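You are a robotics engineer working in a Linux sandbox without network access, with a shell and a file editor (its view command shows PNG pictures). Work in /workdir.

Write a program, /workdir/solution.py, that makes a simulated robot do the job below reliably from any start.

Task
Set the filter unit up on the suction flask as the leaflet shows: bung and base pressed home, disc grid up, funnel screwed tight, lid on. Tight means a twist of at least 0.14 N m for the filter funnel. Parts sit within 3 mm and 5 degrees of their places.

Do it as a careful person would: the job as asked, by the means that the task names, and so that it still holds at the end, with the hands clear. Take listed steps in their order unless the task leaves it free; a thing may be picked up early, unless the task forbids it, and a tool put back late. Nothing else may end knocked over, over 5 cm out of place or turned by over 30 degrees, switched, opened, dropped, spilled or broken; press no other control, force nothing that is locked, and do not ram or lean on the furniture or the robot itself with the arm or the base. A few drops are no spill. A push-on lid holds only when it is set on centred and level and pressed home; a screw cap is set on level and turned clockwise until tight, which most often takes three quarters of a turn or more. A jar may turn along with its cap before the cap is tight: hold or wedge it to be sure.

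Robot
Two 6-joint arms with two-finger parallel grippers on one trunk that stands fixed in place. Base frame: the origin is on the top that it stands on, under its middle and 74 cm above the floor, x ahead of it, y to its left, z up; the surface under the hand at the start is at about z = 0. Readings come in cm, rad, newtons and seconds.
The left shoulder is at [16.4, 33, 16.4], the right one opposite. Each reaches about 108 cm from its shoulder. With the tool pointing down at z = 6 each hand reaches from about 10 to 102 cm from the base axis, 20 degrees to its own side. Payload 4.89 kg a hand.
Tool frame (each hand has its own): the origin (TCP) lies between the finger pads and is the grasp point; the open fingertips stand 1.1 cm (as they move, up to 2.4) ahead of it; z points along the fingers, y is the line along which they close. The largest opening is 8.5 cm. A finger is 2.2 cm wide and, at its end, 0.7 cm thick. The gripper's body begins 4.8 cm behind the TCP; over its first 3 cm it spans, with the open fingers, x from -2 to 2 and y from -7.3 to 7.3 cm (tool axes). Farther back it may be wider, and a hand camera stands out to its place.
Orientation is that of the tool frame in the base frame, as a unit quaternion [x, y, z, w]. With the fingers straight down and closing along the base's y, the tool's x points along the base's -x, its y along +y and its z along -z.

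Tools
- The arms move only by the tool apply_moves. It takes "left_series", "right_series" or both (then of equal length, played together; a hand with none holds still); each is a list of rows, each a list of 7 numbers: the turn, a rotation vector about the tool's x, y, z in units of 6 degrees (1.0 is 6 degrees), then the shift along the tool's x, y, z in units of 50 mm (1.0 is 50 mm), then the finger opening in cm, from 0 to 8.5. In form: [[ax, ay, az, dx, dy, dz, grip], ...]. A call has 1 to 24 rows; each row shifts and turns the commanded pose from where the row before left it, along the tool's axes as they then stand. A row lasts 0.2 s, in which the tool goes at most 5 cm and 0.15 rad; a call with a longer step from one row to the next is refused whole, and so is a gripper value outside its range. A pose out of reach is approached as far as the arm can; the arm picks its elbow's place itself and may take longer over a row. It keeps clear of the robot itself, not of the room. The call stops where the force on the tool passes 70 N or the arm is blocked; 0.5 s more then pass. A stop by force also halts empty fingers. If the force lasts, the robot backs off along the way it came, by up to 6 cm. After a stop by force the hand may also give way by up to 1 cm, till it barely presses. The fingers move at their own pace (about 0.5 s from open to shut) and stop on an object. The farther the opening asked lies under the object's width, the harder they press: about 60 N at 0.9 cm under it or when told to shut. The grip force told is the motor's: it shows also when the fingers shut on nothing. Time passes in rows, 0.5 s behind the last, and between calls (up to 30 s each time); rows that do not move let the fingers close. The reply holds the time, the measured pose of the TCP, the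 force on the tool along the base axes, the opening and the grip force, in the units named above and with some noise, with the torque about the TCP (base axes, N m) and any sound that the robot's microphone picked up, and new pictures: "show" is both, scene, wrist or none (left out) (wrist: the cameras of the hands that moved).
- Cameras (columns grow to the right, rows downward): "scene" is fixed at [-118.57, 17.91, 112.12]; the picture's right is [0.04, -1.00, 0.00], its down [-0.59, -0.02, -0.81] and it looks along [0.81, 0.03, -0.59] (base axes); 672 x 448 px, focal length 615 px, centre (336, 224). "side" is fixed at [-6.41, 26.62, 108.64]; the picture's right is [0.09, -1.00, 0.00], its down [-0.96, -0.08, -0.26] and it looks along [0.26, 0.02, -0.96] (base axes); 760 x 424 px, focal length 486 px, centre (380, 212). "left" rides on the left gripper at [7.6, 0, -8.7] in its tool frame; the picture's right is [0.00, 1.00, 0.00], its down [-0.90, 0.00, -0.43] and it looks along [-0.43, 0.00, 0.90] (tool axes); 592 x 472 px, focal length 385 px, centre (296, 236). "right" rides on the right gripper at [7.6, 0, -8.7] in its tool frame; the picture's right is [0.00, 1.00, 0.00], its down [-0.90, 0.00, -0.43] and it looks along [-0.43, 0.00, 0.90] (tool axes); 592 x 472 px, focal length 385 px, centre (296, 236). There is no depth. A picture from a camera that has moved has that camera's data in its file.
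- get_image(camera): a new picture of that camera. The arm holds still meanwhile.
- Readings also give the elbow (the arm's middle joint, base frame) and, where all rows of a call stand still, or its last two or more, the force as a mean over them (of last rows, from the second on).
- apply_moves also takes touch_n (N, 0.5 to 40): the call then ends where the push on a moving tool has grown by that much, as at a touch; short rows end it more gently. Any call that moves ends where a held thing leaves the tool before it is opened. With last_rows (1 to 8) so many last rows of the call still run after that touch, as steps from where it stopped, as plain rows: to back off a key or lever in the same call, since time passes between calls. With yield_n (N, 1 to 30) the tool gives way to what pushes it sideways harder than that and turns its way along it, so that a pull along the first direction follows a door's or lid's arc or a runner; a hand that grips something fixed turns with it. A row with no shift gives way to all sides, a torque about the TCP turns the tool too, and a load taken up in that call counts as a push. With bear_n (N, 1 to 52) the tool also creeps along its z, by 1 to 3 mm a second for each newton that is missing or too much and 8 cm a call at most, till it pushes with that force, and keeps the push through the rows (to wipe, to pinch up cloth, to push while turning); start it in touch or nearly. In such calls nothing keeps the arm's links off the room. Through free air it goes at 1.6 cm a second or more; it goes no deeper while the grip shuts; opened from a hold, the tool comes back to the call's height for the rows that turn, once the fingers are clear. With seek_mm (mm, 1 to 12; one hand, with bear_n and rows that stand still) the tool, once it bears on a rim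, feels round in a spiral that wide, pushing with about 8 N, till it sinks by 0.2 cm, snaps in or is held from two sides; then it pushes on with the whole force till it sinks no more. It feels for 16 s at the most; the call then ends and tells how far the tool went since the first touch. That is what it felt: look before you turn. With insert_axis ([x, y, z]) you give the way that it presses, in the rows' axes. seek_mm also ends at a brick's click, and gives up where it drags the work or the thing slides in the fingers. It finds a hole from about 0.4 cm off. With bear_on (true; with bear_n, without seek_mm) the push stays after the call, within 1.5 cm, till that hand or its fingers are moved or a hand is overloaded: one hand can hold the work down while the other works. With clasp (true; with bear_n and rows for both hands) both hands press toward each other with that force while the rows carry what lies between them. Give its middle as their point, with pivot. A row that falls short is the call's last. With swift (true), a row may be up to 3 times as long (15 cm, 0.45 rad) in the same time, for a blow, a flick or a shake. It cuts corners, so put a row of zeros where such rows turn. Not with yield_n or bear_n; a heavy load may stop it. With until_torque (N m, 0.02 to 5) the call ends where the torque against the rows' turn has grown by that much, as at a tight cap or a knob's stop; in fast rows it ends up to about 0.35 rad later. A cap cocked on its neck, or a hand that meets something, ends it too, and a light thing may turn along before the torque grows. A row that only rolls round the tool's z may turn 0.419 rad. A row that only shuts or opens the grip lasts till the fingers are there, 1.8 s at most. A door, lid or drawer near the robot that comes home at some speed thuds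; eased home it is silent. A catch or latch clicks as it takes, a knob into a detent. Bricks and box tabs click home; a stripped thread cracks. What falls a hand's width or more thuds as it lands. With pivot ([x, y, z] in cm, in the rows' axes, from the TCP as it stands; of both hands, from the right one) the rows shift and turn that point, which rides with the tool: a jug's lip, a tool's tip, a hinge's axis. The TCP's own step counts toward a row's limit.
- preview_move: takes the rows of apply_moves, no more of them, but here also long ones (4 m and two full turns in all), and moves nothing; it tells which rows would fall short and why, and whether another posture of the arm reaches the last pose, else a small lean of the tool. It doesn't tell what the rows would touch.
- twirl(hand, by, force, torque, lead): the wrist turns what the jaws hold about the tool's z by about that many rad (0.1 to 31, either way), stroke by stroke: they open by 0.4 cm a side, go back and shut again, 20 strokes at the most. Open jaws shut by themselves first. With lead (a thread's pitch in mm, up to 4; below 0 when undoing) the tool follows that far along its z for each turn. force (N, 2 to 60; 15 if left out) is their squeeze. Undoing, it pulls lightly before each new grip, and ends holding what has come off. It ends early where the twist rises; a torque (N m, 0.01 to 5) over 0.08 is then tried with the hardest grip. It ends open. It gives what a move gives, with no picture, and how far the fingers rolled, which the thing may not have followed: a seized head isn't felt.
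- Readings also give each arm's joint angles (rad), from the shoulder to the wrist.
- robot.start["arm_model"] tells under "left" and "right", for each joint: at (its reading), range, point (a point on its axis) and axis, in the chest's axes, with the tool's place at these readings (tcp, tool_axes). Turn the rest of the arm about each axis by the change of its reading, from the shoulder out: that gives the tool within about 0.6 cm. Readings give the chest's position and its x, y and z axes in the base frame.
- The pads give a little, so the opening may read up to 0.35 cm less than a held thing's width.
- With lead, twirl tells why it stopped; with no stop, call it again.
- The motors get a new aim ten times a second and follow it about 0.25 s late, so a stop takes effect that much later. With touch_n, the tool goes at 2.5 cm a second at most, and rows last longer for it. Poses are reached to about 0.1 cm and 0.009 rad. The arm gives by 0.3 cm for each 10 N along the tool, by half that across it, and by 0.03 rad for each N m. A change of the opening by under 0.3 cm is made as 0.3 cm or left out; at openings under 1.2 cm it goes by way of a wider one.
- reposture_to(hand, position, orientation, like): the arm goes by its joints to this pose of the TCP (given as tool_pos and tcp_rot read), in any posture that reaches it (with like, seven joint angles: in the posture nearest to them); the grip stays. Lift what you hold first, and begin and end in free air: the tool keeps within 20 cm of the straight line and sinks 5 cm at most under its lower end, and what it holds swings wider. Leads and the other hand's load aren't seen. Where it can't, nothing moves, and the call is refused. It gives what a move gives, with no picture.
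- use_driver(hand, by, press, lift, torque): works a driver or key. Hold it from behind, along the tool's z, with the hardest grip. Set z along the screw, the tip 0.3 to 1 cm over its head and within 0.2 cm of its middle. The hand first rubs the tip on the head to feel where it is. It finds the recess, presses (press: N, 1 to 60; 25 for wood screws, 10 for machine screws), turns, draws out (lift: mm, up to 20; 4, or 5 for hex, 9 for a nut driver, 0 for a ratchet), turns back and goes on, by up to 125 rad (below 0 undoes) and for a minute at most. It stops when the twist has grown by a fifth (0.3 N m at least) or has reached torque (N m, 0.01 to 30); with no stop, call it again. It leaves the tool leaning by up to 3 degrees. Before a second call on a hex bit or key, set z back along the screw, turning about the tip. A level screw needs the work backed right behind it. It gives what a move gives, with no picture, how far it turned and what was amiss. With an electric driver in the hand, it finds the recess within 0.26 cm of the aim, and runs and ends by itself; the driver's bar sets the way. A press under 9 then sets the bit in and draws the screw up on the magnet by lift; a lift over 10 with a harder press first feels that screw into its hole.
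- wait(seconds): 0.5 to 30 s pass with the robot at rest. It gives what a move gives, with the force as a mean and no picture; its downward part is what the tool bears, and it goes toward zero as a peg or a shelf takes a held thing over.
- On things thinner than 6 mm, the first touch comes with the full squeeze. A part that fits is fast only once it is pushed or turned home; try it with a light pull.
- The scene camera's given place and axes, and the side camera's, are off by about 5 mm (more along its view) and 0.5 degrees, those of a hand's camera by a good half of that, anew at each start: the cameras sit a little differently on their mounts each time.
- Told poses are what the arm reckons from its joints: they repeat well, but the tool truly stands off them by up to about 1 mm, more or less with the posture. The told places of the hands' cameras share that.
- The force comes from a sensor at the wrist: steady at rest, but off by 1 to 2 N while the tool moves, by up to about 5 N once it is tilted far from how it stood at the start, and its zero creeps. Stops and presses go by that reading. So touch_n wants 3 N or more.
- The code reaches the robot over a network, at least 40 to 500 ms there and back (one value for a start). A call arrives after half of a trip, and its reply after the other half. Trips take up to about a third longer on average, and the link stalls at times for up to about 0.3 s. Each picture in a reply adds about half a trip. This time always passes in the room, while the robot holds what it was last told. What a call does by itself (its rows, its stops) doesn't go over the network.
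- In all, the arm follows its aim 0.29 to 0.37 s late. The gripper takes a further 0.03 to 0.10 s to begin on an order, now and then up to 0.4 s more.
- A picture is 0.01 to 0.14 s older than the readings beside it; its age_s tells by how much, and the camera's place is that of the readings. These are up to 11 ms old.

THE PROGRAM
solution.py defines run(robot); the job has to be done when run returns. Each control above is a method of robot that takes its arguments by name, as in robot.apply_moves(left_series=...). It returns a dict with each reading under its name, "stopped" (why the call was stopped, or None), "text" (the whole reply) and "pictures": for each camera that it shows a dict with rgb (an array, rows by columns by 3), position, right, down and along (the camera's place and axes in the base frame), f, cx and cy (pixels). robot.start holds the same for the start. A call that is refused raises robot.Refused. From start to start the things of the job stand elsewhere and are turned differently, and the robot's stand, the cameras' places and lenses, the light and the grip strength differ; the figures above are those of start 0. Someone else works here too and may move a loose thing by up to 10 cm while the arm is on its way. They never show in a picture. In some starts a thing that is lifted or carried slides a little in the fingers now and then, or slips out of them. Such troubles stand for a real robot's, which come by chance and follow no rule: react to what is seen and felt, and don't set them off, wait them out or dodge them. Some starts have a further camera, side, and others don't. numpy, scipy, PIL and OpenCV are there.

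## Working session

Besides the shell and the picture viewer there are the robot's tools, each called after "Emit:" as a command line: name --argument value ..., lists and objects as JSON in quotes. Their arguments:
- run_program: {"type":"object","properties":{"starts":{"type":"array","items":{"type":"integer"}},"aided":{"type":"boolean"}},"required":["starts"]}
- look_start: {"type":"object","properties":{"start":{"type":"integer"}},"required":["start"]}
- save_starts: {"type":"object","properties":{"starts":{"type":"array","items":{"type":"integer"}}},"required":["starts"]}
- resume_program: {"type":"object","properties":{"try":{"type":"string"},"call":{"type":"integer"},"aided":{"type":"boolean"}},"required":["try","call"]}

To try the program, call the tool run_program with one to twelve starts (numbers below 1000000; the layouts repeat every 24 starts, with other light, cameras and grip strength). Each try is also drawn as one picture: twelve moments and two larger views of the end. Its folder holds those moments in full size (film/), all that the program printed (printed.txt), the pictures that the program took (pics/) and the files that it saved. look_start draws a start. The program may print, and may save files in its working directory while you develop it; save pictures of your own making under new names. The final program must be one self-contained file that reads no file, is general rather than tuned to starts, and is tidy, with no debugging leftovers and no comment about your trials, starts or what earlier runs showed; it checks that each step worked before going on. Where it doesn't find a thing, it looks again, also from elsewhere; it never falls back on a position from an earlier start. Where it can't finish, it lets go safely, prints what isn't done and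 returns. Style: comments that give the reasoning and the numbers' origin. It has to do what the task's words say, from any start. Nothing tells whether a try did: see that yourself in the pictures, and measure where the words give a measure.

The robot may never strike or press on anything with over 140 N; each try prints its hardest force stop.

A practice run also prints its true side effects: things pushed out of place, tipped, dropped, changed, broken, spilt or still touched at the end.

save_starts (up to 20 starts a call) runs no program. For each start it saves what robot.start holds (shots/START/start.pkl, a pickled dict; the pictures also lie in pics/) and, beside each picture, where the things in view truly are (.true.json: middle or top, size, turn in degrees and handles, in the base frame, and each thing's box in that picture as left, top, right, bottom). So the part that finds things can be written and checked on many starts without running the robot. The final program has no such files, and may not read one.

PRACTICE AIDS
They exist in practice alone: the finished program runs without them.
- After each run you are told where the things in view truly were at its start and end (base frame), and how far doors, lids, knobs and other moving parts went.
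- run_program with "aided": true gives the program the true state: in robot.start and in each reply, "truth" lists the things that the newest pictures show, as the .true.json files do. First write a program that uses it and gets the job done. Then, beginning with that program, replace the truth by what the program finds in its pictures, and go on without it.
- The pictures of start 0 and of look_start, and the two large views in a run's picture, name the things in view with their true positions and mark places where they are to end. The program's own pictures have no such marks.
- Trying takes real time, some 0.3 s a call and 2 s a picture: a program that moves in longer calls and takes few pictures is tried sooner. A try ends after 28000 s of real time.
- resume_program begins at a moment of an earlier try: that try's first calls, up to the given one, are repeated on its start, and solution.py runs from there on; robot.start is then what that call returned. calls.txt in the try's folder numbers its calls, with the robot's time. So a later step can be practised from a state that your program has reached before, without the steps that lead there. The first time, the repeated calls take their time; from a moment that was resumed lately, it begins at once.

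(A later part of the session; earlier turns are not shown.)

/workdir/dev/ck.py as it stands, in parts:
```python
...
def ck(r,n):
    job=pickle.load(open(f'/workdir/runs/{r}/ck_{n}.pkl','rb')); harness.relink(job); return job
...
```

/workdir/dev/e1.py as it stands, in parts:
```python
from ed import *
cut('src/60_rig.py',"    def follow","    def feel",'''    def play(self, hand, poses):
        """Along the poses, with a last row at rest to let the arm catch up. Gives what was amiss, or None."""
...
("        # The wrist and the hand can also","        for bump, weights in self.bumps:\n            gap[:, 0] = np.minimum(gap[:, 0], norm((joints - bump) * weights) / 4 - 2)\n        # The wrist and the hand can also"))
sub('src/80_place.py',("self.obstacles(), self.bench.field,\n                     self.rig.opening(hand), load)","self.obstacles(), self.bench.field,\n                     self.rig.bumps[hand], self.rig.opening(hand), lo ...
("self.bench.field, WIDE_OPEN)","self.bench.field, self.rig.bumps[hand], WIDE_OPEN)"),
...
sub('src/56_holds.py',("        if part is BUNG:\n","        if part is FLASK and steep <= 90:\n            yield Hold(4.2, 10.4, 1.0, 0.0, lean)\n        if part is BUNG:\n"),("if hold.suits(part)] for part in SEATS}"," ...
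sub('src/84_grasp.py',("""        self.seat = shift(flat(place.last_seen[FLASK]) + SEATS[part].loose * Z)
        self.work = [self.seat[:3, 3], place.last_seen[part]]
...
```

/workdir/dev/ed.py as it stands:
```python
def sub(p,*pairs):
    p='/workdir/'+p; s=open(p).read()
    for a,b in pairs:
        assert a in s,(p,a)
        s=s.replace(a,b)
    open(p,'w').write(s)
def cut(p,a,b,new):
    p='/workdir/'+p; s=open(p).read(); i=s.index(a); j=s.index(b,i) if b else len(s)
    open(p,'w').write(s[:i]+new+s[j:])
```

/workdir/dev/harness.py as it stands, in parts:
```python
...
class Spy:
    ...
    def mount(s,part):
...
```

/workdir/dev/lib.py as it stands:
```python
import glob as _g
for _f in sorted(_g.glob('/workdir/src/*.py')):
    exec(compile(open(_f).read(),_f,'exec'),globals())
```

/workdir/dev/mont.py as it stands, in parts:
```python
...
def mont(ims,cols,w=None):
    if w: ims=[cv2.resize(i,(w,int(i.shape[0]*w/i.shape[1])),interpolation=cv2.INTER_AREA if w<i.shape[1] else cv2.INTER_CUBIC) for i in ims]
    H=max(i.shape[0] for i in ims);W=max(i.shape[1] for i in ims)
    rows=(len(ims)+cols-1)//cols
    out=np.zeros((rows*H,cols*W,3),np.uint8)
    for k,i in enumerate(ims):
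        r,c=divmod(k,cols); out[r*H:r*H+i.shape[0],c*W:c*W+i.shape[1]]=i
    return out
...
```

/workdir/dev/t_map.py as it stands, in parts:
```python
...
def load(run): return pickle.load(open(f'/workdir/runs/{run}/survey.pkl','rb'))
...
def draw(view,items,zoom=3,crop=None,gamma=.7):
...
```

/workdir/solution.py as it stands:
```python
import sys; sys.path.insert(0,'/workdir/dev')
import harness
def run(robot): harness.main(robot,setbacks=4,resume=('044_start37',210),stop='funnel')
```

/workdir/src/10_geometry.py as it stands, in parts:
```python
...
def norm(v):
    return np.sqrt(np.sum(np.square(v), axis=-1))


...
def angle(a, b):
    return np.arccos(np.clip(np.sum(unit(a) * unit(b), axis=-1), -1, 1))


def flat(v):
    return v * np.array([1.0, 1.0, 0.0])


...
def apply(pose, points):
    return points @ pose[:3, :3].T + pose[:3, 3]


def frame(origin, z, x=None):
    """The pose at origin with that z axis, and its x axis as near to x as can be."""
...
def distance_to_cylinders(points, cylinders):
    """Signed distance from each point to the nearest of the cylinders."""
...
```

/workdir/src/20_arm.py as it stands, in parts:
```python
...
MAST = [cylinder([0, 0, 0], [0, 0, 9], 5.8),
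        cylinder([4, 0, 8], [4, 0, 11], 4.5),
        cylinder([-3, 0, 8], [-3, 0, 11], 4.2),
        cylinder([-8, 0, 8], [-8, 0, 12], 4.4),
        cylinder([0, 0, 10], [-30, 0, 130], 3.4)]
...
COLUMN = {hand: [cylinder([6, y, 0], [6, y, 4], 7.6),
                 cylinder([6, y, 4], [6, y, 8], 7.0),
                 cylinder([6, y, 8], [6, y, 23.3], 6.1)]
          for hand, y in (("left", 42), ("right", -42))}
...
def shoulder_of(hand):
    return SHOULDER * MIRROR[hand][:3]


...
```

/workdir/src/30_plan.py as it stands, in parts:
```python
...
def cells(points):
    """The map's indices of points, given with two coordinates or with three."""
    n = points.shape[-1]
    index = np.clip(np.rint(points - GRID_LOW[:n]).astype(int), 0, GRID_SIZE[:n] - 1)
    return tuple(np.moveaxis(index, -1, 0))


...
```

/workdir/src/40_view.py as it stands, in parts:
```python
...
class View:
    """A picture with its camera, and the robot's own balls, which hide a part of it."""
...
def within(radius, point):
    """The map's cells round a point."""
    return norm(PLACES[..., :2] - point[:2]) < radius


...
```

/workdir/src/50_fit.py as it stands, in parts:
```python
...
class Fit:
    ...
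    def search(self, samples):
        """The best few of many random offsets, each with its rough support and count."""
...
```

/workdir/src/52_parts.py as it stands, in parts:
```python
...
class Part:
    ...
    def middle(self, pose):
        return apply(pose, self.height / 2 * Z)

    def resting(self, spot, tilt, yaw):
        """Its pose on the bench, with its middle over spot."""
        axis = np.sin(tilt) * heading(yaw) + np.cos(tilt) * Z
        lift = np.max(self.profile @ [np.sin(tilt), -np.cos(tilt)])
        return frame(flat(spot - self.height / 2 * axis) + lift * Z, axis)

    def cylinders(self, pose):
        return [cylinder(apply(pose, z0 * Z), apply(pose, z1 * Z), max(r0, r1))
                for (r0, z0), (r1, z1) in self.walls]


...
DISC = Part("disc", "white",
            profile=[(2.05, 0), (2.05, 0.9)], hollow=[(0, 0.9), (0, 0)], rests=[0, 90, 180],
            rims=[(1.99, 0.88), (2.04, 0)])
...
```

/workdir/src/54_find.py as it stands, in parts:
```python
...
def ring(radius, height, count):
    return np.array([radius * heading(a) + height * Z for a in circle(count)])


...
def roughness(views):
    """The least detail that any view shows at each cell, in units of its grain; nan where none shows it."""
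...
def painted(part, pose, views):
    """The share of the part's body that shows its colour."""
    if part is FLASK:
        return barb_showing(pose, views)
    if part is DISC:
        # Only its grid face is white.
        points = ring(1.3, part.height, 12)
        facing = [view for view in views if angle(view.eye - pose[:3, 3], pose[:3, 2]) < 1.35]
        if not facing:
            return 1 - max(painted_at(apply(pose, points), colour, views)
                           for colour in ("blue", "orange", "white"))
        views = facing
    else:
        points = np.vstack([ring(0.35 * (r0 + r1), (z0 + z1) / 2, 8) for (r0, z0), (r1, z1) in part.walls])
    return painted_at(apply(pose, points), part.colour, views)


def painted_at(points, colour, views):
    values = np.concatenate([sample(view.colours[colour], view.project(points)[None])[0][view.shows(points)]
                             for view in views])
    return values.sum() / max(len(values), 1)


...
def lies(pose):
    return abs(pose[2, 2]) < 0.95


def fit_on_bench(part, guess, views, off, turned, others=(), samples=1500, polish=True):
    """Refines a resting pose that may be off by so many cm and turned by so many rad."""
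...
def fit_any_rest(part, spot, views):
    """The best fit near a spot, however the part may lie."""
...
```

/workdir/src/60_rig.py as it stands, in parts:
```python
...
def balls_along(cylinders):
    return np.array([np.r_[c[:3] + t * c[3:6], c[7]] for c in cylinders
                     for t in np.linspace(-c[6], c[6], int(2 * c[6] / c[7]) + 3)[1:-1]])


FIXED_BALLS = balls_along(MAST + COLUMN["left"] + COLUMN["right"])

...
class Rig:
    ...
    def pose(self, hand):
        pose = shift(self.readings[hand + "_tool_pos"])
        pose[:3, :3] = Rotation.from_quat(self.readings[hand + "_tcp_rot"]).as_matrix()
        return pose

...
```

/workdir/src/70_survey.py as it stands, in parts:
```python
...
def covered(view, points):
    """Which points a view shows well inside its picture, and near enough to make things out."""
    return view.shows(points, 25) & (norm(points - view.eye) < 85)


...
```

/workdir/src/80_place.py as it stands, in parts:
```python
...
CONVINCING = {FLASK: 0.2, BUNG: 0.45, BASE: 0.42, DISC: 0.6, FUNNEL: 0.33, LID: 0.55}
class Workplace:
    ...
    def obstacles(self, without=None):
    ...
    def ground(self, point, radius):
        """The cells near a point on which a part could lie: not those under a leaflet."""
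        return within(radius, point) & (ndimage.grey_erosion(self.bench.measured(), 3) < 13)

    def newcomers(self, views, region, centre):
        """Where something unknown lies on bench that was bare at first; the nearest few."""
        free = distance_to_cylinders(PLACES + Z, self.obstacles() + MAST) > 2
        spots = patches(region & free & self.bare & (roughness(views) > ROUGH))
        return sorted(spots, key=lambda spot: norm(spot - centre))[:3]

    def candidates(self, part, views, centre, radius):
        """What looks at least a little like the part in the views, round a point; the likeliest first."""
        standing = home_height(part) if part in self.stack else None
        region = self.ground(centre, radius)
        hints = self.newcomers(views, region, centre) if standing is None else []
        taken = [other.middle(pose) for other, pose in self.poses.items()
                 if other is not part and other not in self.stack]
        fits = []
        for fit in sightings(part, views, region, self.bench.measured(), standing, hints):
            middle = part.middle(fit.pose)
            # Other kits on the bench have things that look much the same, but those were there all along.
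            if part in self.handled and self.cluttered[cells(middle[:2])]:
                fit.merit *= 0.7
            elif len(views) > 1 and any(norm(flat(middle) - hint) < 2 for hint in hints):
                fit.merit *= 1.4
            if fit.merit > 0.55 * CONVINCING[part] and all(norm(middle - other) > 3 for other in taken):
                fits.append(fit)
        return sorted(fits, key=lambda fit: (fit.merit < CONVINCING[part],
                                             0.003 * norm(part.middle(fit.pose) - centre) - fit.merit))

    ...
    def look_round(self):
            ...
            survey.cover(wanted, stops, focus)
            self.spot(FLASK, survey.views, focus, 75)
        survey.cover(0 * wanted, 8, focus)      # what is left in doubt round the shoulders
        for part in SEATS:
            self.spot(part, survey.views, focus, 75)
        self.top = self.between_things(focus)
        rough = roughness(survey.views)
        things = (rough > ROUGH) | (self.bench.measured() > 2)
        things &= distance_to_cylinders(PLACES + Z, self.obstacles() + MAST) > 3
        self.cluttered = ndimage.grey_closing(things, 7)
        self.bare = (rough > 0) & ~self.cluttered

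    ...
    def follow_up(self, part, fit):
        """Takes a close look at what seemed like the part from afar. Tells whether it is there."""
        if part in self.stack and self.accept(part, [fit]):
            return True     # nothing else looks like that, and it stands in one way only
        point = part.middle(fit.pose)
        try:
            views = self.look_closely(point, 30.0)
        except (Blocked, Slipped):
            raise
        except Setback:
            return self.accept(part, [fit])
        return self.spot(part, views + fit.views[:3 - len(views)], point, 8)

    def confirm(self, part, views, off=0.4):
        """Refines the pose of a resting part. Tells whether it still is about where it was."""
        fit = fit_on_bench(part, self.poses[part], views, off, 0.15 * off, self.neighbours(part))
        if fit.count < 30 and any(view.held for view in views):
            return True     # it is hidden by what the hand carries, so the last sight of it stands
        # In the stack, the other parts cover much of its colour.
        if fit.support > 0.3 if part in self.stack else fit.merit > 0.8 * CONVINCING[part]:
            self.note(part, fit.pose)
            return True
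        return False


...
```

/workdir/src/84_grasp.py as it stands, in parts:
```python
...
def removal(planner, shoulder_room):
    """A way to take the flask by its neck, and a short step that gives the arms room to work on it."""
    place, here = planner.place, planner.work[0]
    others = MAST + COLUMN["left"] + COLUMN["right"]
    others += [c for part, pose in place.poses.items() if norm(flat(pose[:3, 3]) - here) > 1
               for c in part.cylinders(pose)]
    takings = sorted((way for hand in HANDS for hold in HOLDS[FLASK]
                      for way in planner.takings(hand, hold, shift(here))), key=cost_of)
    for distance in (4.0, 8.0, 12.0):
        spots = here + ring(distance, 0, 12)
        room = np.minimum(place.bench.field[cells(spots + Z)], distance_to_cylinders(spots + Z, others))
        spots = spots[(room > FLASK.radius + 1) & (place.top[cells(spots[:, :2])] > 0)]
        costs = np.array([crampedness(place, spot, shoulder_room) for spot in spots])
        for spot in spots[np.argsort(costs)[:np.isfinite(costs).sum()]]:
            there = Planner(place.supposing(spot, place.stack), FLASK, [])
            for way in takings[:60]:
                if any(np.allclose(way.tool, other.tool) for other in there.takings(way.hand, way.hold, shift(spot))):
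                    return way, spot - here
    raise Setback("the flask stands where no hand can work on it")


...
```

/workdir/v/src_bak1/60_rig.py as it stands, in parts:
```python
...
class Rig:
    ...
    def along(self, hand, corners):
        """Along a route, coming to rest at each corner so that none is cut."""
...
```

View /workdir/v/m1.png

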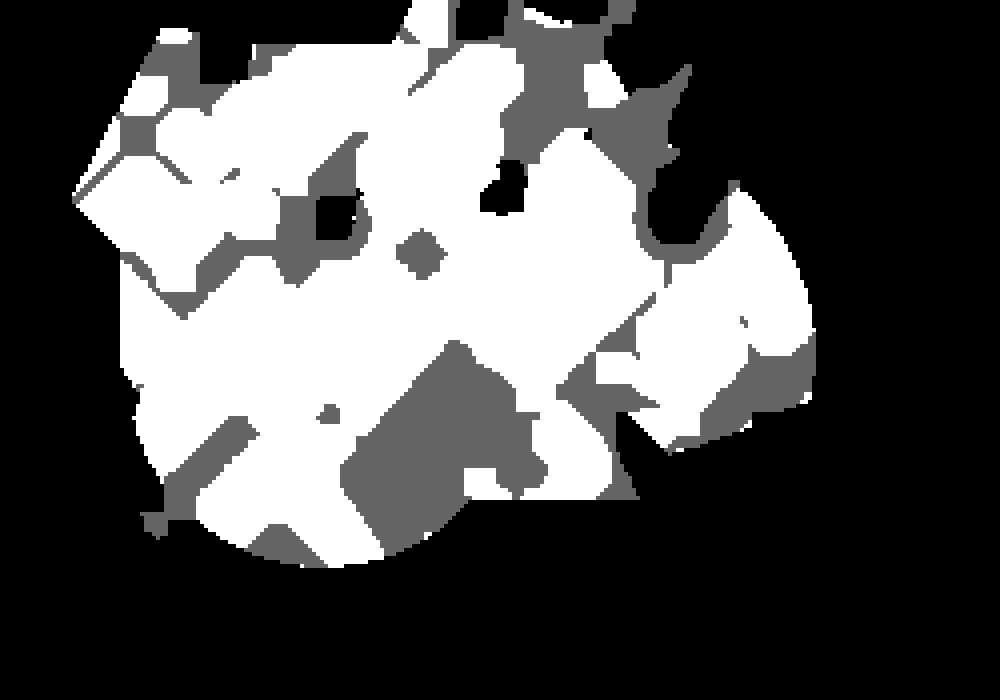

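```bash
cd /workdir; sed -n 78,196p src/50_fit.py; cat > /tmp/a.py <<'E'
import sys; sys.path.insert(0,'/workdir/dev')
from ck import *
from t_map import draw
r='047_start37'
j=ck(r,403); pl=j.place; p=np.array([5.5,-4.9,2.])
V=[v for h in HANDS for v in j.rig.open_handed[h][-3:] if norm(v.eye-p)<35]; print(len(V)); out=[]
for yaw in 48,228:
    f=fit_on_bench(DISC,DISC.resting(p,90*DEG,yaw*DEG),V,.3,.05); print(f.support,f.merit,f.count); out+=[cv2.resize(draw(v,[f],3,30),(330,330)) for v in V]
cv2.imwrite('/workdir/v/m1.png',mont(out,4))
E
python3 /tmp/a.py
```

```text
    def __init__(self, view):
        self.smooth = cv2.GaussianBlur(view.rgb.astype(np.float32), (0, 0), 0.8)
        gx, gy = (cv2.Sobel(self.smooth, -1, *order, scale=1 / 8) for order in ((1, 0), (0, 1)))
        xx, yy, xy = (cv2.GaussianBlur((a * b).sum(2), (0, 0), 1.2)
                      for a, b in ((gx, gx), (gy, gy), (gx, gy)))
        self.grain = np.percentile(xx + yy, 35) + 0.1
        # The gradient's direction at twice its angle, so that its sign drops out.
        self.bearing = np.dstack([xx - yy, 2 * xy]) / (xx + yy + 8 * self.grain)[..., None]

    def agreement(self, pixels, normals):
        """Near 1 on a clear edge with that normal, 0 on plain ground, -1 across an edge."""
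        nx, ny = normals[..., 0], normals[..., 1]
        bearing = sample(self.bearing, pixels)
        return bearing[..., 0] * (nx * nx - ny * ny) + bearing[..., 1] * 2 * nx * ny

    def nearest(self, pixels, normals, reach):
        """How far along each normal the likeliest edge lies, and how clear it is (0 to 1)."""
        steps = np.arange(-2 * reach - 1.5, 2 * reach + 1.6, 0.5)
        across = pixels[:, None] + steps[:, None] * normals[:, None]
        along = (normals[:, ::-1] * [1, -1])[:, None]
        profile = sum(sample(self.smooth, across + t * along) for t in (-2, -1, 0, 1, 2)) / 5
        slope = norm(profile[:, 2:] - profile[:, :-2])
        before, at, after, steps = slope[:, :-2], slope[:, 1:-1], slope[:, 2:], steps[2:-2]
        peak = (at >= before) & (at > after)
        choice = np.argmax(peak * np.sqrt(at) * np.exp(-0.5 * (steps / reach) ** 2), 1)
        before, at, after, peak = (a[np.arange(len(a)), choice] for a in (before, at, after, peak))
        fine = np.clip(0.25 * (before - after) / np.minimum(before - 2 * at + after, -1e-6), -0.3, 0.3)
        return steps[choice] + fine, peak * at ** 2 / (at ** 2 + 8 * self.grain)


class Fit:
    """The pose of a shape that suits the views best, near a guess.

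    spread tells how far the guess may be off: three shifts along the axes of
    the frame about, then three turns round them; 0 holds one fixed. others are
    the (solid, pose) pairs that may hide it. support is the share of the
    outline that lies on edges, and count how many of its points show.
    """

    def __init__(self, shape, guess, about, spread, views, others=(), samples=1500, polish=True):
        self.shape, self.guess, self.about = shape, guess, about
        self.spread, self.views, self.others = np.array(spread, float), views, others
        results = self.search(samples)
        if polish:
            results = [self.refine(start) for start in [np.zeros(6)] + [r[2] for r in results]]
        self.support, self.count, self.offset = max(
            results, key=lambda result: result[0] - 0.003 * np.sum(result[2] ** 2))
        self.pose = self.motion(self.offset) @ guess

    def motion(self, offsets):
        """The moves that offsets stand for; these are counted in spreads."""
        twists = offsets * self.spread
        local = np.tile(np.eye(4), twists.shape[:-1] + (1, 1))
        local[..., :3, :3] = Rotation.from_rotvec(twists[..., 3:]).as_matrix()
        local[..., :3, 3] = twists[..., :3]
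        return self.about @ local @ inv(self.about)

    def outlines(self, offset):
        """For each view: the points that show, their pixels and their normals."""
        pose = self.motion(offset) @ self.guess
        for view in self.views:
            points, tangents = self.shape.outline(apply(inv(pose), view.eye))
            points, tangents = apply(pose, points), tangents @ pose[:3, :3].T
            shown = view.shows(points) & ~view.hidden(points, [*self.others, *view.held])
            if shown.any():
                pixels = view.project(points[shown])
                along = unit(view.project((points + 0.05 * tangents)[shown]) - pixels)
                yield view, points[shown], pixels, along[:, ::-1] * [1, -1]

    @staticmethod
    def moved(view, motions, points):
        return view.project(points @ motions[:, :3, :3].transpose(0, 2, 1) + motions[:, None, :3, 3])

    def search(self, samples):
        """The best few of many random offsets, each with its rough support and count."""
        offsets = np.random.default_rng(0).uniform(-2, 2, (samples, 6)) * (self.spread > 0)
        motions, score, count = self.motion(offsets), np.zeros(samples), 0
        for view, points, _, normals in self.outlines(np.zeros(6)):
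            some = slice(None, None, len(points) // 120 + 1)
            pixels = self.moved(view, motions, points[some])
            score += view.edges.agreement(pixels, normals[some]).mean(1) * len(points)
            count += len(points)
        results = []
        for _ in range(3):
            best = np.argmax(score)
            results.append((score[best] / max(count, 20), count, offsets[best]))
            score[norm(offsets - offsets[best]) < 0.5] = -count
        return results

    def refine(self, offset):
        """Gauss-Newton steps onto the nearest edges, looking less far each time."""
        for reach in (3.0, 2.5, 2.0, 1.5, 1.2, 1.0, 1.0):
            matrix, pull, hits = np.eye(6), -offset, []
            nudges = self.motion(offset + 0.01 * np.eye(6)) @ inv(self.motion(offset))
            for view, points, pixels, normals in self.outlines(offset):
                slopes = np.sum((self.moved(view, nudges, points) - pixels) * normals, 2) / 0.01
                misses, clear = view.edges.nearest(pixels, normals, reach)
                aligned = view.edges.agreement((pixels + misses[:, None] * normals)[None], normals)[0]
                weights = clear * (aligned > 0) / (1 + (misses / (0.7 * reach)) ** 2) ** 2
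                # Neighbouring points err together, so that each counts as good to only 2 px.
                matrix += slopes * weights @ slopes.T / 4
                pull = pull + slopes @ (weights * misses) / 4
                hits += list(np.clip(1.5 * aligned, 0, 1) * clear * (np.abs(misses) < 1.3))
            offset = offset + np.linalg.solve(matrix, pull)
        return sum(hits) / max(len(hits), 20), len(hits), offset


def refit(solid, guess, about, close, wide, views, others):
    """A fit within the close spread, unless one within the wide spread is plainly better."""
    near = Fit(solid, guess, about, close, views, others, 1000)
    far = Fit(solid, guess, about, wide, views, others, 12000)
    if far.support < near.support + 0.06 + 5 / max(far.count, 20):
        return near
    return Fit(solid, far.pose, about, close, views, others, 1000)


def mount_of(views, opening):
    """Where a hand camera truly sits in the frame that it is told to have, by its own fingers."""
    # The fingers keep their place in the picture, so the mean washes out all else.
1
0.6173886613378551 0.0 51
0.6477185384447858 0.6477185384447858 38
```

View /workdir/v/m1.png

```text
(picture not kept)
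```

```bash
cd /workdir; cat > /tmp/e.py <<'E'
import sys; sys.path.insert(0,'/workdir/dev')
from ed import *
cut('src/54_find.py','    if part is DISC:\n        # Only','def painted_at','''    if part is DISC:
        # Only its grid face is white, and on edge it may be in the shade; it is laid flat before it is set in.
        points = apply(pose, ring(1.3, part.height, 12))
        facing = [view for view in views if angle(view.eye - pose[:3, 3], pose[:3, 2]) < 1.35]
        plain = 1 - max(painted_at(points, colour, views) for colour in ("blue", "orange"))
        if facing:
            return max(painted_at(points, "white", facing), 0.75 * plain * lies(pose))
        return min(plain, 1 - painted_at(points, "white", views))
    points = np.vstack([ring(0.35 * (r0 + r1), (z0 + z1) / 2, 8) for (r0, z0), (r1, z1) in part.walls])
    return painted_at(apply(pose, points), part.colour, views)


''')
sub('src/52_parts.py',('profile=[(2.05, 0), (2.05, 0.9)]','profile=[(2.05, 0), (2.01, 0.9)]'))
sub('src/80_place.py',
('''        free = distance_to_cylinders(PLACES + Z, self.obstacles() + MAST) > 2
''','''        free = distance_to_cylinders(PLACES + Z, self.obstacles() + FIXTURES) > 2
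'''),
('self.obstacles() + MAST) > 3','self.obstacles() + FIXTURES) > 3'),
('''        """The cells near a point on which a part could lie: not those under a leaflet."""
        return within(radius, point) & (''','''        """The cells near a point on which a part could lie within reach: not those under a leaflet."""
        reach = np.any([within(100, shoulder_of(hand)) for hand in HANDS], 0)
        return reach & within(radius, point) & ('''))
sub('src/60_rig.py',('balls_along(MAST + COLUMN["left"] + COLUMN["right"])','balls_along(FIXTURES)'))
sub('src/84_grasp.py',('''    others = MAST + COLUMN["left"] + COLUMN["right"]
    others += [c for part, pose in place.poses.items() if norm(flat(pose[:3, 3]) - here) > 1
               for c in part.cylinders(pose)]''','''    others = FIXTURES + [c for part, pose in place.poses.items() if norm(flat(pose[:3, 3]) - here) > 1
                         for c in part.cylinders(pose)]'''))
E
python3 /tmp/e.py; sed -n 1,45p src/20_arm.py
```

```text
# ---------------------------------------------------------------------------
# The arms. Link lengths and joint ranges are those of robot.start["arm_model"].
# The formulas are the right arm's; the left arm is its mirror image.
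# ---------------------------------------------------------------------------

SHOULDER = np.array([6.0, -42.0, 16.4])     # where the first two joint axes meet
UPPER_ARM, FOREARM, WRIST_LINK, TOOL_LINK = 42.5, 39.2, 10.0, 24.2
UPPER_SIDE, FORE_SIDE, WRIST_SIDE = 13.8, 0.7, 13.4     # offsets along the shoulder axis
UPPER_GIRTH = 8.1       # how far from its axis the upper arm touches things
JOINT_LOW = np.array([-2.967, -1.658, 0.035, -1.152, -2.967, -3.054])
JOINT_HIGH = np.array([2.967, 1.955, 2.862, 4.765, 2.967, 3.054])
# Plans keep off the joints' ends, and off the stretched elbow and wrist,
# where a small step of the tool needs a large one of the joints.
PLAN_LOW = np.maximum(JOINT_LOW + 0.05, [-9, -9, 0.3, -9, 0.25, -9])
PLAN_HIGH = JOINT_HIGH - [0.05, 0.05, 0.04, 0.05, 0.1, 0.05]
MIRROR = {"right": np.array([1.0, 1.0, 1.0, 1.0]), "left": np.array([1.0, -1.0, 1.0, 1.0])}
# About how many cm the arm's outline moves for one rad of each joint.
LEVER = np.array([70.0, 70.0, 55.0, 30.0, 27.0, 12.0])
WIDE_OPEN = 8.5

# The robot's fixed members, as its cameras show them: the mast's foot, plate
# and leaning pole, and each arm's foot and column.
MAST = [cylinder([0, 0, 0], [0, 0, 9], 5.8),
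        cylinder([4, 0, 8], [4, 0, 11], 4.5),
        cylinder([-3, 0, 8], [-3, 0, 11], 4.2),
        cylinder([-8, 0, 8], [-8, 0, 12], 4.4),
        cylinder([0, 0, 10], [-30, 0, 130], 3.4)]
HEAD_ROOM = [cylinder([-12, 0, 58], [-30, 0, 130], 11.5)]    # what preview_move keeps free round the pole's top
COLUMN = {hand: [cylinder([6, y, 0], [6, y, 4], 7.6),
                 cylinder([6, y, 4], [6, y, 8], 7.0),
                 cylinder([6, y, 8], [6, y, 23.3], 6.1)]
          for hand, y in (("left", 42), ("right", -42))}


def mirrored(hand, poses):
    return poses * MIRROR[hand][:, None] * MIRROR[hand]


def shoulder_of(hand):
    return SHOULDER * MIRROR[hand][:3]


def links(hand, joints):
    """For each row of joints: the shoulder's place and the links' directions.
```

```bash
cd /workdir; cat > /tmp/e.py <<'E'
import sys; sys.path.insert(0,'/workdir/dev')
from ed import *
sub('src/20_arm.py',('''          for hand, y in (("left", 42), ("right", -42))}
''','''          for hand, y in (("left", 42), ("right", -42))}
FIXTURES = MAST + COLUMN["left"] + COLUMN["right"]
'''))
E
python3 /tmp/e.py; python3 -c "
import sys; sys.path.insert(0,'dev'); import lib"; sed -i 's/setbacks=4/setbacks=1/' solution.py; rm -f runs/0[0-3]*/*.pkl
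```

```text
(no output)
```

Emit:
resume_program --try "044_start37" --call 210 --aided true

```text
start 37: the program ran to its end; ended at 1139 s after 362 calls; force stops 0; side effects: none; picture: runs/048_start37/film.png
truly, at the start (base frame, cm): suction flask middle [37.0, -44.4, 5.5], turned 44.0 degrees; filter disc middle [23.5, -28.3, 0.5], turned 132.0 degrees; funnel lid middle [34.0, -26.7, 1.3], turned 43.0 degrees; silicone bung middle [52.8, -43.4, 1.4], turned 22.0 degrees; filter base middle [21.3, -40.1, 2.8], turned -20.0 degrees; filter funnel middle [14.7, -52.8, 2.8], turned -138.0 degrees; filter leaflet middle [57.9, -19.3, 13.3], turned -42.0 degrees
truly, at the end (base frame, cm): suction flask middle [37.3, -44.4, 5.5], turned 45.0 degrees; filter disc middle [5.5, -4.9, 2.1], turned 138.0 degrees; funnel lid middle [34.0, -26.7, 1.3], turned 43.0 degrees; silicone bung middle [37.1, -44.5, 11.1], turned 15.0 degrees; filter base middle [37.1, -44.5, 11.7], turned 19.0 degrees; filter funnel middle [14.7, -52.8, 2.8], turned -138.0 degrees; wiper brush middle [71.2, -79.6, 4.0], turned -45.0 degrees; bumper ring middle [89.1, -98.3, 0.6], turned -45.0 degrees; wiper shaft middle [67.9, -76.4, 5.5], turned -45.0 degrees; filter leaflet middle [57.9, -19.3, 13.3], turned -42.0 degrees; red conductivity sensor middle [65.4, -73.8, 4.3], turned -45.0 degrees; sensor holder middle [64.4, -72.8, 2.5], turned -45.0 degrees; yellow turbidity sensor middle [62.8, -71.3, 4.3], turned -45.0 degrees; blue acidity sensor middle [60.3, -68.7, 4.3], turned -45.0 degrees; green oxygen sensor middle [57.7, -66.2, 4.3], turned -45.0 degrees; probe leaflet middle [103.9, -64.4, 13.3], turned -45.0 degrees
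Trouble with the disc: the disc is nowhere to be seen.
too many Missing('the disc is nowhere to be seen')
stack 3 calls 572 real 650 cpu 192
```

```bash
cd /workdir; cut -c1-150 runs/048_start37/log.txt | grep -v "^ \|Trace" | sed 's/TRUE.*//' | head -50
```

```text
[210 1s] CHECKPOINT
[210 1s] locate disc
[215 8s] lose disc
[215 8s] inspect False disc 2 s0.61 n93 [ 37.19 -44.52  15.56] tilt 8.2 z 15.12 
[215 8s] search disc
[233 38s]   sightings [(0.44, 34, -26, 0), (0.29, 60, -32, 90), (0.12, 59, -60, 89)]
[277 115s]   sightings [(0.44, 5, -4, 89), (0.42, 61, -31, 90), (0.39, 66, -32, 180)]
[284 131s]   sightings [(0.53, 5, -4, 90), (0.26, 3, 0, 180)]
[284 131s] spot disc False 1  
[290 144s]   sightings [(0.24, 72, -78, 89), (0.22, 80, -81, 0), (0.22, 68, -75, 90)]
[290 144s] spot disc False 0  
[382 322s]   sightings [(0.59, 88, -97, 180), (0.51, -7, 35, 90), (0.45, -39, 6, 90)]
[386 338s]   sightings [(0.47, 89, -97, 180), (0.21, 83, -93, 90), (0.14, 88, -92, 180)]
[386 339s] spot disc False 1  
[390 349s]   sightings [(0.31, 51, 11, 89), (0.25, 55, 6, 88), (0.25, 53, 8, 88)]
[390 349s] spot disc False 1  
[390 349s] SETBACK Missing('the disc is nowhere to be seen')
[390 349s] CHECKPOINT
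[390 349s] locate disc
[397 364s] lose disc
[397 364s] inspect False disc 2 s0.61 n115 [ 37.63 -44.38  15.69] tilt 2.3 z 15.24 
[397 364s] search disc
[415 392s]   sightings [(0.34, 33, -25, 0), (0.34, 56, -27, 89), (0.24, 60, -31, 90)]
[460 461s]   sightings [(0.48, -10, -43, 0), (0.4, 56, -28, 88), (0.38, 37, -10, 88)]
[464 472s]   sightings [(0.15, -7, -43, 89), (0.15, -13, -39, 180), (0.14, -10, -43, 180)]
[464 472s] spot disc False 0  
[554 613s]   sightings [(0.57, 88, -98, 180), (0.45, -39, 6, 90), (0.4, 5, -5, 90)]
[560 625s]   sightings [(0.46, 5, -5, 88), (0.25, 0, -3, 180), (0.11, 7, 0, 88)]
[560 625s] spot disc False 1  
[568 639s]   sightings [(0.41, 88, -98, 180), (0.34, 81, -93, 89), (0.29, 84, -91, 91)]
[568 639s] spot disc False 2  
[572 650s]   sightings [(0.2, 60, -9, 88), (0.17, 74, -6, 88), (0.12, 73, 0, 180)]
[572 650s] spot disc False 0  
[572 650s] SETBACK Missing('the disc is nowhere to be seen')
lib.Missing: the disc is nowhere to be seen
```

```bash
cd /workdir; cat > /tmp/e.py <<'E'
import sys; sys.path.insert(0,'/workdir/dev')
from ed import *
sub('src/80_place.py',('''            if part in self.handled and self.cluttered[cells(middle[:2])]:
                fit.merit *= 0.7
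            elif len(views) > 1 and any(norm(flat(middle) - hint) < 2 for hint in hints):
                fit.merit *= 1.4
''','''            fit.merit *= self.credit(part, middle)
'''),
('''            # Other kits on the bench have things that look much the same, but those were there all along.
''',''),
('''    def candidates(self''','''    def credit(self, part, point):
        """Other kits have things that look much like a dropped part, but those were there all along."""
        cell = cells(point[:2])
        return 1.0 + (part in self.handled) * (0.3 * self.bare[cell] - 0.3 * self.cluttered[cell])

    def candidates(self'''),
('''        if fit.support > 0.3 if part in self.stack else fit.merit > 0.8 * CONVINCING[part]:''',
'''        if (fit.support > 0.3 if part in self.stack
                else fit.merit * self.credit(part, fit.pose[:3, 3]) > 0.8 * CONVINCING[part]):'''))
E
python3 /tmp/e.py; grep -h "confirm .* False" runs/04[2-5]*/log.txt | cut -c1-170; grep -h "confirm .* True" runs/04[2-5]*/log.txt | awk '{print $4,$7}' | sort | awk '{if(c[$1]++<6) printf "%s %s; ",$1,$2}'
```

```text
[118 554s] confirm disc False 1 m0.12 s0.46 n45 [60.19 37.82  0.5 ] tilt 0.0 z 0.05 TRUE [60.0, 37.8, 0.5] y-69.0 t0 z0.0
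[232 827s] confirm funnel False 1 m0.00 s0.01 n415 [ 49.3  -34.84   2.78] tilt 90.5 z 2.81 TRUE [39.6, -38.5, 2.9] y-57.0 t91 z-1.3
[234 835s] confirm funnel False 1 m0.00 s0.01 n287 [ 49.18 -34.66   2.78] tilt 90.4 z 2.81 TRUE [39.6, -38.5, 2.9] y-57.0 t91 z-1.3
[134 609s] confirm base False 1 m0.00 s0.02 n269 [ 28.68 -14.     2.75] tilt 90.6 z 2.79 TRUE [28.7, -13.9, 2.8] y5.0 t90 z0.0
[136 613s] confirm base False 1 m0.00 s0.02 n190 [ 28.66 -13.99   2.75] tilt 90.5 z 2.78 TRUE [28.7, -13.9, 2.8] y5.0 t90 z0.0
[216 916s] confirm base False 1 m0.00 s0.00 n257 [17.61 17.85  1.99] tilt 68.3 z 0.48 TRUE [7.2, 19.3, 2.9] y-61.0 t92 z-1.1
[218 923s] confirm base False 1 m0.00 s0.00 n172 [17.57 17.9   1.99] tilt 68.4 z 0.48 TRUE [7.3, 19.4, 2.8] y-58.0 t90 z-1.0
[86 443s] confirm bung False 1 m0.00 s0.03 n100 [63.77 44.81  1.3 ] tilt 0.0 z -0.05 TRUE [61.4, 50.2, 1.4] y-70.0 t0 z0.0
[88 453s] confirm bung False 1 m0.00 s0.01 n72 [64.12 44.85  1.3 ] tilt 0.0 z -0.05 TRUE [60.9, 51.4, 1.4] y-70.0 t0 z0.0
[331 1496s] confirm lid False 1 m0.32 s0.49 n78 [ 42.72 -37.99   1.22] tilt 0.0 z -0.08 TRUE [42.7, -37.9, 1.3] y84.0 t0 z0.0
[102 580s] confirm flask False 1 m0.30 s0.30 n182 [ 33.97 -25.75   5.5 ] tilt 0.0 z 0.00 TRUE [33.8, -25.5, 5.5] y101.0 t0 z0.0
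[369 1452s] confirm funnel False 1 m0.08 s0.15 n290 [ 17.71 -29.6    2.89] tilt 90.9 z 2.96 TRUE [16.9, -32.4, 2.8] y-101.0 t91 z-0.9
[119 598s] confirm base False 1 m0.00 s0.00 n236 [42.75 36.99  2.71] tilt 89.8 z 2.69 TRUE [35.6, 48.5, 3.4] y130.0 t104 z-0.8
[121 602s] confirm base False 1 m0.00 s0.00 n191 [42.78 36.97  2.71] tilt 89.8 z 2.70 TRUE [35.9, 48.5, 3.6] y130.0 t107 z-0.8
base m0.00; base m0.00; base m0.00; base m0.37; base m0.40; base m0.44; bung m0.00; bung m0.67; bung m0.74; bung m0.74; bung m0.74; bung m0.75; disc m0.74; disc m0.76; disc m0.76; disc m0.76; disc m0.77; disc m0.79; flask m0.15; flask m0.17; flask m0.17; flask m0.18; flask m0.18; flask m0.19; funnel m0.23; funnel m0.26; funnel m0.29; funnel m0.29; funnel m0.32; funnel m0.33; lid m0.59; lid m0.64; lid m0.73; lid m0.74; lid m0.74; lid m0.77; 
```

Emit:
resume_program --try "044_start37" --call 210 --aided true

```text
start 37: the program ran to its end; ended at 1103 s after 351 calls; force stops 0; side effects: none; picture: runs/049_start37/film.png
truly, at the start (base frame, cm): suction flask middle [37.0, -44.4, 5.5], turned 44.0 degrees; filter disc middle [23.5, -28.3, 0.5], turned 132.0 degrees; funnel lid middle [34.0, -26.7, 1.3], turned 43.0 degrees; silicone bung middle [52.8, -43.4, 1.4], turned 22.0 degrees; filter base middle [21.3, -40.1, 2.8], turned -20.0 degrees; filter funnel middle [14.7, -52.8, 2.8], turned -138.0 degrees; filter leaflet middle [57.9, -19.3, 13.3], turned -42.0 degrees
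truly, at the end (base frame, cm): suction flask middle [37.3, -44.4, 5.5], turned 45.0 degrees; filter disc middle [5.5, -4.9, 2.1], turned 138.0 degrees; funnel lid middle [34.0, -26.7, 1.3], turned 43.0 degrees; filter base middle [37.1, -44.5, 11.7], turned 19.0 degrees; filter funnel middle [14.7, -52.8, 2.8], turned -138.0 degrees; green oxygen sensor middle [57.7, -66.2, 4.3], turned -45.0 degrees; blue acidity sensor middle [60.3, -68.7, 4.3], turned -45.0 degrees; yellow turbidity sensor middle [62.8, -71.3, 4.3], turned -45.0 degrees; red conductivity sensor middle [65.4, -73.8, 4.3], turned -45.0 degrees; sensor holder middle [64.4, -72.8, 2.5], turned -45.0 degrees; wiper shaft middle [67.9, -76.4, 5.5], turned -45.0 degrees; stem holder middle [13.1, -20.2, 1.8], turned -45.0 degrees; wiper brush middle [71.2, -79.6, 4.0], turned -45.0 degrees; probe leaflet middle [103.9, -64.4, 13.3], turned -45.0 degrees; filter leaflet middle [57.9, -19.3, 13.3], turned -42.0 degrees
Trouble with the disc: the disc is nowhere to be seen.
too many Missing('the disc is nowhere to be seen')
stack 3 calls 561 real 599 cpu 165
```

```bash
cd /workdir; cut -c1-150 runs/049_start37/log.txt | grep -v "^ \|Trace" | sed 's/TRUE.*//' | head -50; cat > /tmp/a.py <<'E'
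import sys; sys.path.insert(0,'/workdir/dev')
from ck import *
import glob,re
r='049_start37'
j=ck(r,210); pl=j.place; c=pl.last_seen[DISC]; out=[]
F=sorted(glob.glob(f'/workdir/runs/{r}/sv_*'),key=lambda f:int(re.search(r'sv_(\d+)',f)[1]))
def img(l):
    im=cv2.applyColorMap(np.uint8(np.clip(np.log2(np.clip(np.nan_to_num(l),1,999))*32,0,255)),cv2.COLORMAP_JET); im[np.isnan(l)]=90; im[l<8]=255
    return cv2.resize(im[20:130,50:160],None,fx=3,fy=3,interpolation=0)
p=np.array([6,-5,1.])
for f in F:
    V,fx,T=pickle.load(open(f,'rb')); R=roughness(V); out.append(img(R))
    print(f[-8:],pl.newcomers(V,pl.ground(c,100),c),[round(float(roughness([v])[cells(p[:2])]),1) for v in V if covered(v,p[None])[0]])
cv2.imwrite('/workdir/v/m1.png',mont(out,3))
E
python3 /tmp/a.py
```

```text
[210 1s] CHECKPOINT
[210 1s] locate disc
[215 8s] lose disc
[215 8s] inspect False disc 2 s0.71 n85 [ 37.16 -44.5   15.32] tilt 1.7 z 14.87 
[215 8s] search disc
[232 38s]   sightings [(0.35, 33, -26, 0), (0.27, 58, -30, 90), (0.18, 12, -41, 180)]
[278 115s]   sightings [(0.44, 66, -32, 180), (0.42, 62, -30, 91), (0.41, 57, -28, 180)]
[284 128s]   sightings [(0.42, 5, -4, 91), (0.24, 4, 0, 90)]
[284 128s] spot disc False 1  
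[377 280s]   sightings [(0.54, 88, -98, 180), (0.5, -38, 6, 90), (0.44, 66, -32, 180)]
[382 293s]   sightings [(0.49, 88, -98, 180), (0.25, 81, -93, 90), (0.18, 87, -92, 90)]
[382 293s] spot disc False 1  
[387 304s]   sightings [(0.23, 47, 13, 88), (0.21, 51, 10, 91), (0.21, 53, 7, 91)]
[387 304s] spot disc False 0  
[387 304s] SETBACK Missing('the disc is nowhere to be seen')
[387 304s] CHECKPOINT
[387 304s] locate disc
[394 317s] lose disc
[394 317s] inspect False disc 2 s0.62 n92 [ 37.55 -44.67  15.54] tilt 2.8 z 15.09 
[394 317s] search disc
[412 345s]   sightings [(0.35, 33, -26, 0), (0.25, 55, -27, 90), (0.16, 16, -58, 89)]
[456 413s]   sightings [(0.45, 66, -33, 180), (0.39, 56, -28, 89), (0.38, 34, -26, 0)]
[547 565s]   sightings [(0.58, 88, -98, 180), (0.46, 66, -33, 180), (0.45, -39, 6, 90)]
[552 580s]   sightings [(0.52, 88, -98, 180), (0.22, 85, -90, 89), (0.19, 82, -93, 180)]
[552 580s] spot disc False 1  
[558 591s]   sightings [(0.2, 75, -30, 89), (0.11, 72, -35, 90), (0.02, 88, -31, 0)]
[558 591s] spot disc False 0  
[561 599s]   sightings [(0.4, 5, -5, 90), (0.38, 5, -5, 90), (0.31, 3, -1, 89)]
[561 599s] spot disc False 3  
[561 599s] SETBACK Missing('the disc is nowhere to be seen')
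lib.Missing: the disc is nowhere to be seen
_232.pkl [array([ 16.31, -61.93,   0.  ]), array([  8.2, -58.3,   0. ]), array([34.04, -6.67,  0.  ])] []
_278.pkl [array([ 6.5, -6. ,  0. ]), array([-19.1 , -35.67,   0.  ]), array([16.69,  9.27,  0.  ])] [303.4, 36.0]
_377.pkl [array([ 6.88, -5.88,  0.  ]), array([51.12, 11.52,  0.  ]), array([-19.2 , -31.07,   0.  ])] [302.1, 34.8, 218.0]
_412.pkl [array([ 24., -68.,   0.]), array([ 16.56, -62.12,   0.  ]), array([  8.12, -57.88,   0.  ])] []
_456.pkl [array([ 82.56, -40.11,   0.  ]), array([ 54.34, -87.84,   0.  ]), array([ 6.67, -5.67,  0.  ])] [361.2, 36.6, 321.5]
_547.pkl [array([ 80.22, -38.67,   0.  ]), array([ 6.88, -5.88,  0.  ]), array([-18.5, -40.5,   0. ])] [361.2, 38.7, 321.5, 186.7, 47.1]
```

View /workdir/v/m1.png

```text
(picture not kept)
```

```bash
cd /workdir; cat >> dev/ck.py <<'E'
def pics(run,rig,near=None,within_=40):
    import glob,json; V=[]
    for f in sorted(glob.glob(f'/workdir/runs/{run}/pics/*.json')):
        if 'true' in f: continue
        c=json.load(open(f)); name=f.split('_')[-1][:-5]
        if name not in HANDS or near is not None and norm(np.array(c['position'])-near)>within_: continue
        v=View(name,cv2.imread(f[:-4]+'png')[...,::-1].copy(),frame(c['position'],c['along'],c['right']),float(c['f']),np.array([c['cx'],c['cy']])-.5,FIXED_BALLS); v.pose=v.told@rig.mount[name]; v.file=f.split('/')[-1]; V.append(v)
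    return V
E
cat > /tmp/a.py <<'E'
import sys; sys.path.insert(0,'/workdir/dev')
from ck import *
from t_map import draw
r='049_start37'
j=ck(r,387); p=np.array([5.6,-5.1,2.]); out=[]
for r in '049_start37','048_start37':
  V=pics(r,j.rig,p,33); print([v.file for v in V])
  for W in [V[:2],V[2:]]:
    if not W: continue
    f=fit_any_rest(DISC,p,W); print(f.support,f.merit,f.count,DISC.middle(f.pose),f.pose[:3,2],[round(fit_any_rest(DISC,p,[v]).merit,2) for v in W]); out+=[cv2.resize(draw(v,[f],3,30),(250,250)) for v in W]
cv2.imwrite('/workdir/v/m1.png',mont(out,4))
E
python3 /tmp/a.py
```

```text
['320_right.json', '323_right.json', '610_left.json']
0.587565204293674 0.5508423790253194 102 [ 5.42 -4.79  2.  ] [ 0.7   0.72 -0.01] [np.float64(0.59), np.float64(0.57)]
0.6122380416702842 0.6122380416702842 54 [ 5.33 -5.06  2.14] [-0.73 -0.69  0.03] [np.float64(0.61)]
['320_right.json', '323_right.json', '605_right.json', '609_right.json']
0.5656285886510128 0.5302768018603246 102 [ 5.39 -4.83  2.03] [-0.66 -0.75 -0.03] [np.float64(0.57), np.float64(0.55)]
0.6287251312892259 0.5894298105836493 103 [ 5.43 -5.03  1.97] [-0.66 -0.75 -0.02] [np.float64(0.65), np.float64(0.64)]
```

View /workdir/v/m1.png

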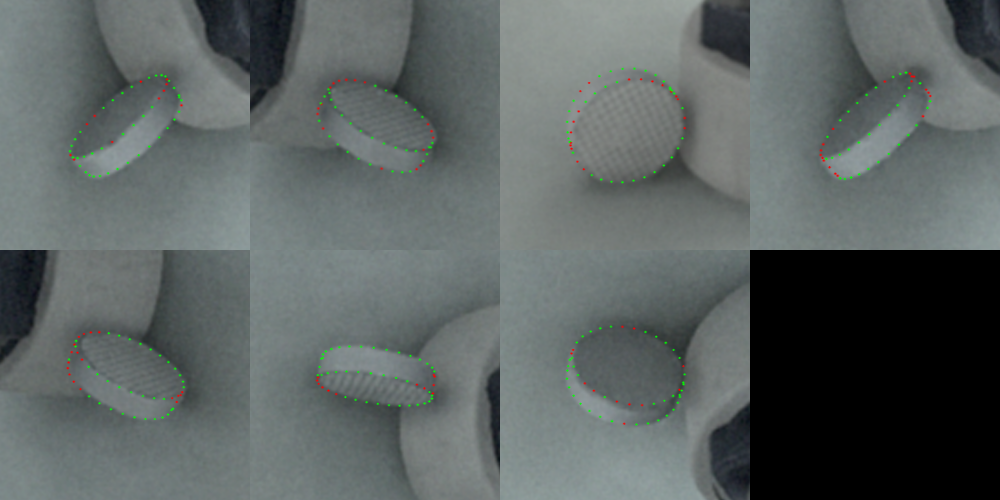

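```bash
cd /workdir; cat > /tmp/e.py <<'E'
import sys; sys.path.insert(0,'/workdir/dev')
from ed import *
sub('src/80_place.py',('views + fit.views[:3 - len(views)]','views'),('norm(spot - centre))[:3]','norm(spot - centre))[:4]'))
E
python3 /tmp/e.py; sed -i 's/setbacks=1/setbacks=2/' solution.py; rm -rf runs/047_start37/*.pkl runs/048_start37/*.pkl
```

```text
(no output)
```

Emit:
resume_program --try "044_start37" --call 210 --aided true

```text
start 37: the program ran to its end; ended at 1471 s after 421 calls; force stops 0; side effects: none; picture: runs/050_start37/film.png
truly, at the start (base frame, cm): suction flask middle [37.0, -44.4, 5.5], turned 44.0 degrees; filter disc middle [23.5, -28.3, 0.5], turned 132.0 degrees; funnel lid middle [34.0, -26.7, 1.3], turned 43.0 degrees; silicone bung middle [52.8, -43.4, 1.4], turned 22.0 degrees; filter base middle [21.3, -40.1, 2.8], turned -20.0 degrees; filter funnel middle [14.7, -52.8, 2.8], turned -138.0 degrees; filter leaflet middle [57.9, -19.3, 13.3], turned -42.0 degrees
truly, at the end (base frame, cm): suction flask middle [37.3, -44.4, 5.5], turned 45.0 degrees; filter disc middle [38.2, -4.6, 0.5], turned 94.0 degrees; funnel lid middle [34.0, -26.7, 1.3], turned 43.0 degrees; silicone bung middle [37.1, -44.5, 11.1], turned 15.0 degrees; filter base middle [37.1, -44.5, 11.7], turned 19.0 degrees; filter funnel middle [14.7, -52.8, 2.8], turned -138.0 degrees; filter leaflet middle [57.9, -19.3, 13.3], turned -42.0 degrees; stem holder middle [13.1, -20.2, 1.8], turned -45.0 degrees
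Trouble with the disc: the disc is nowhere to be seen.
Trouble with the disc: it slipped out of the fingers.
too many Slipped('it slipped out of the fingers')
stack 3 calls 631 real 1035 cpu 328
```

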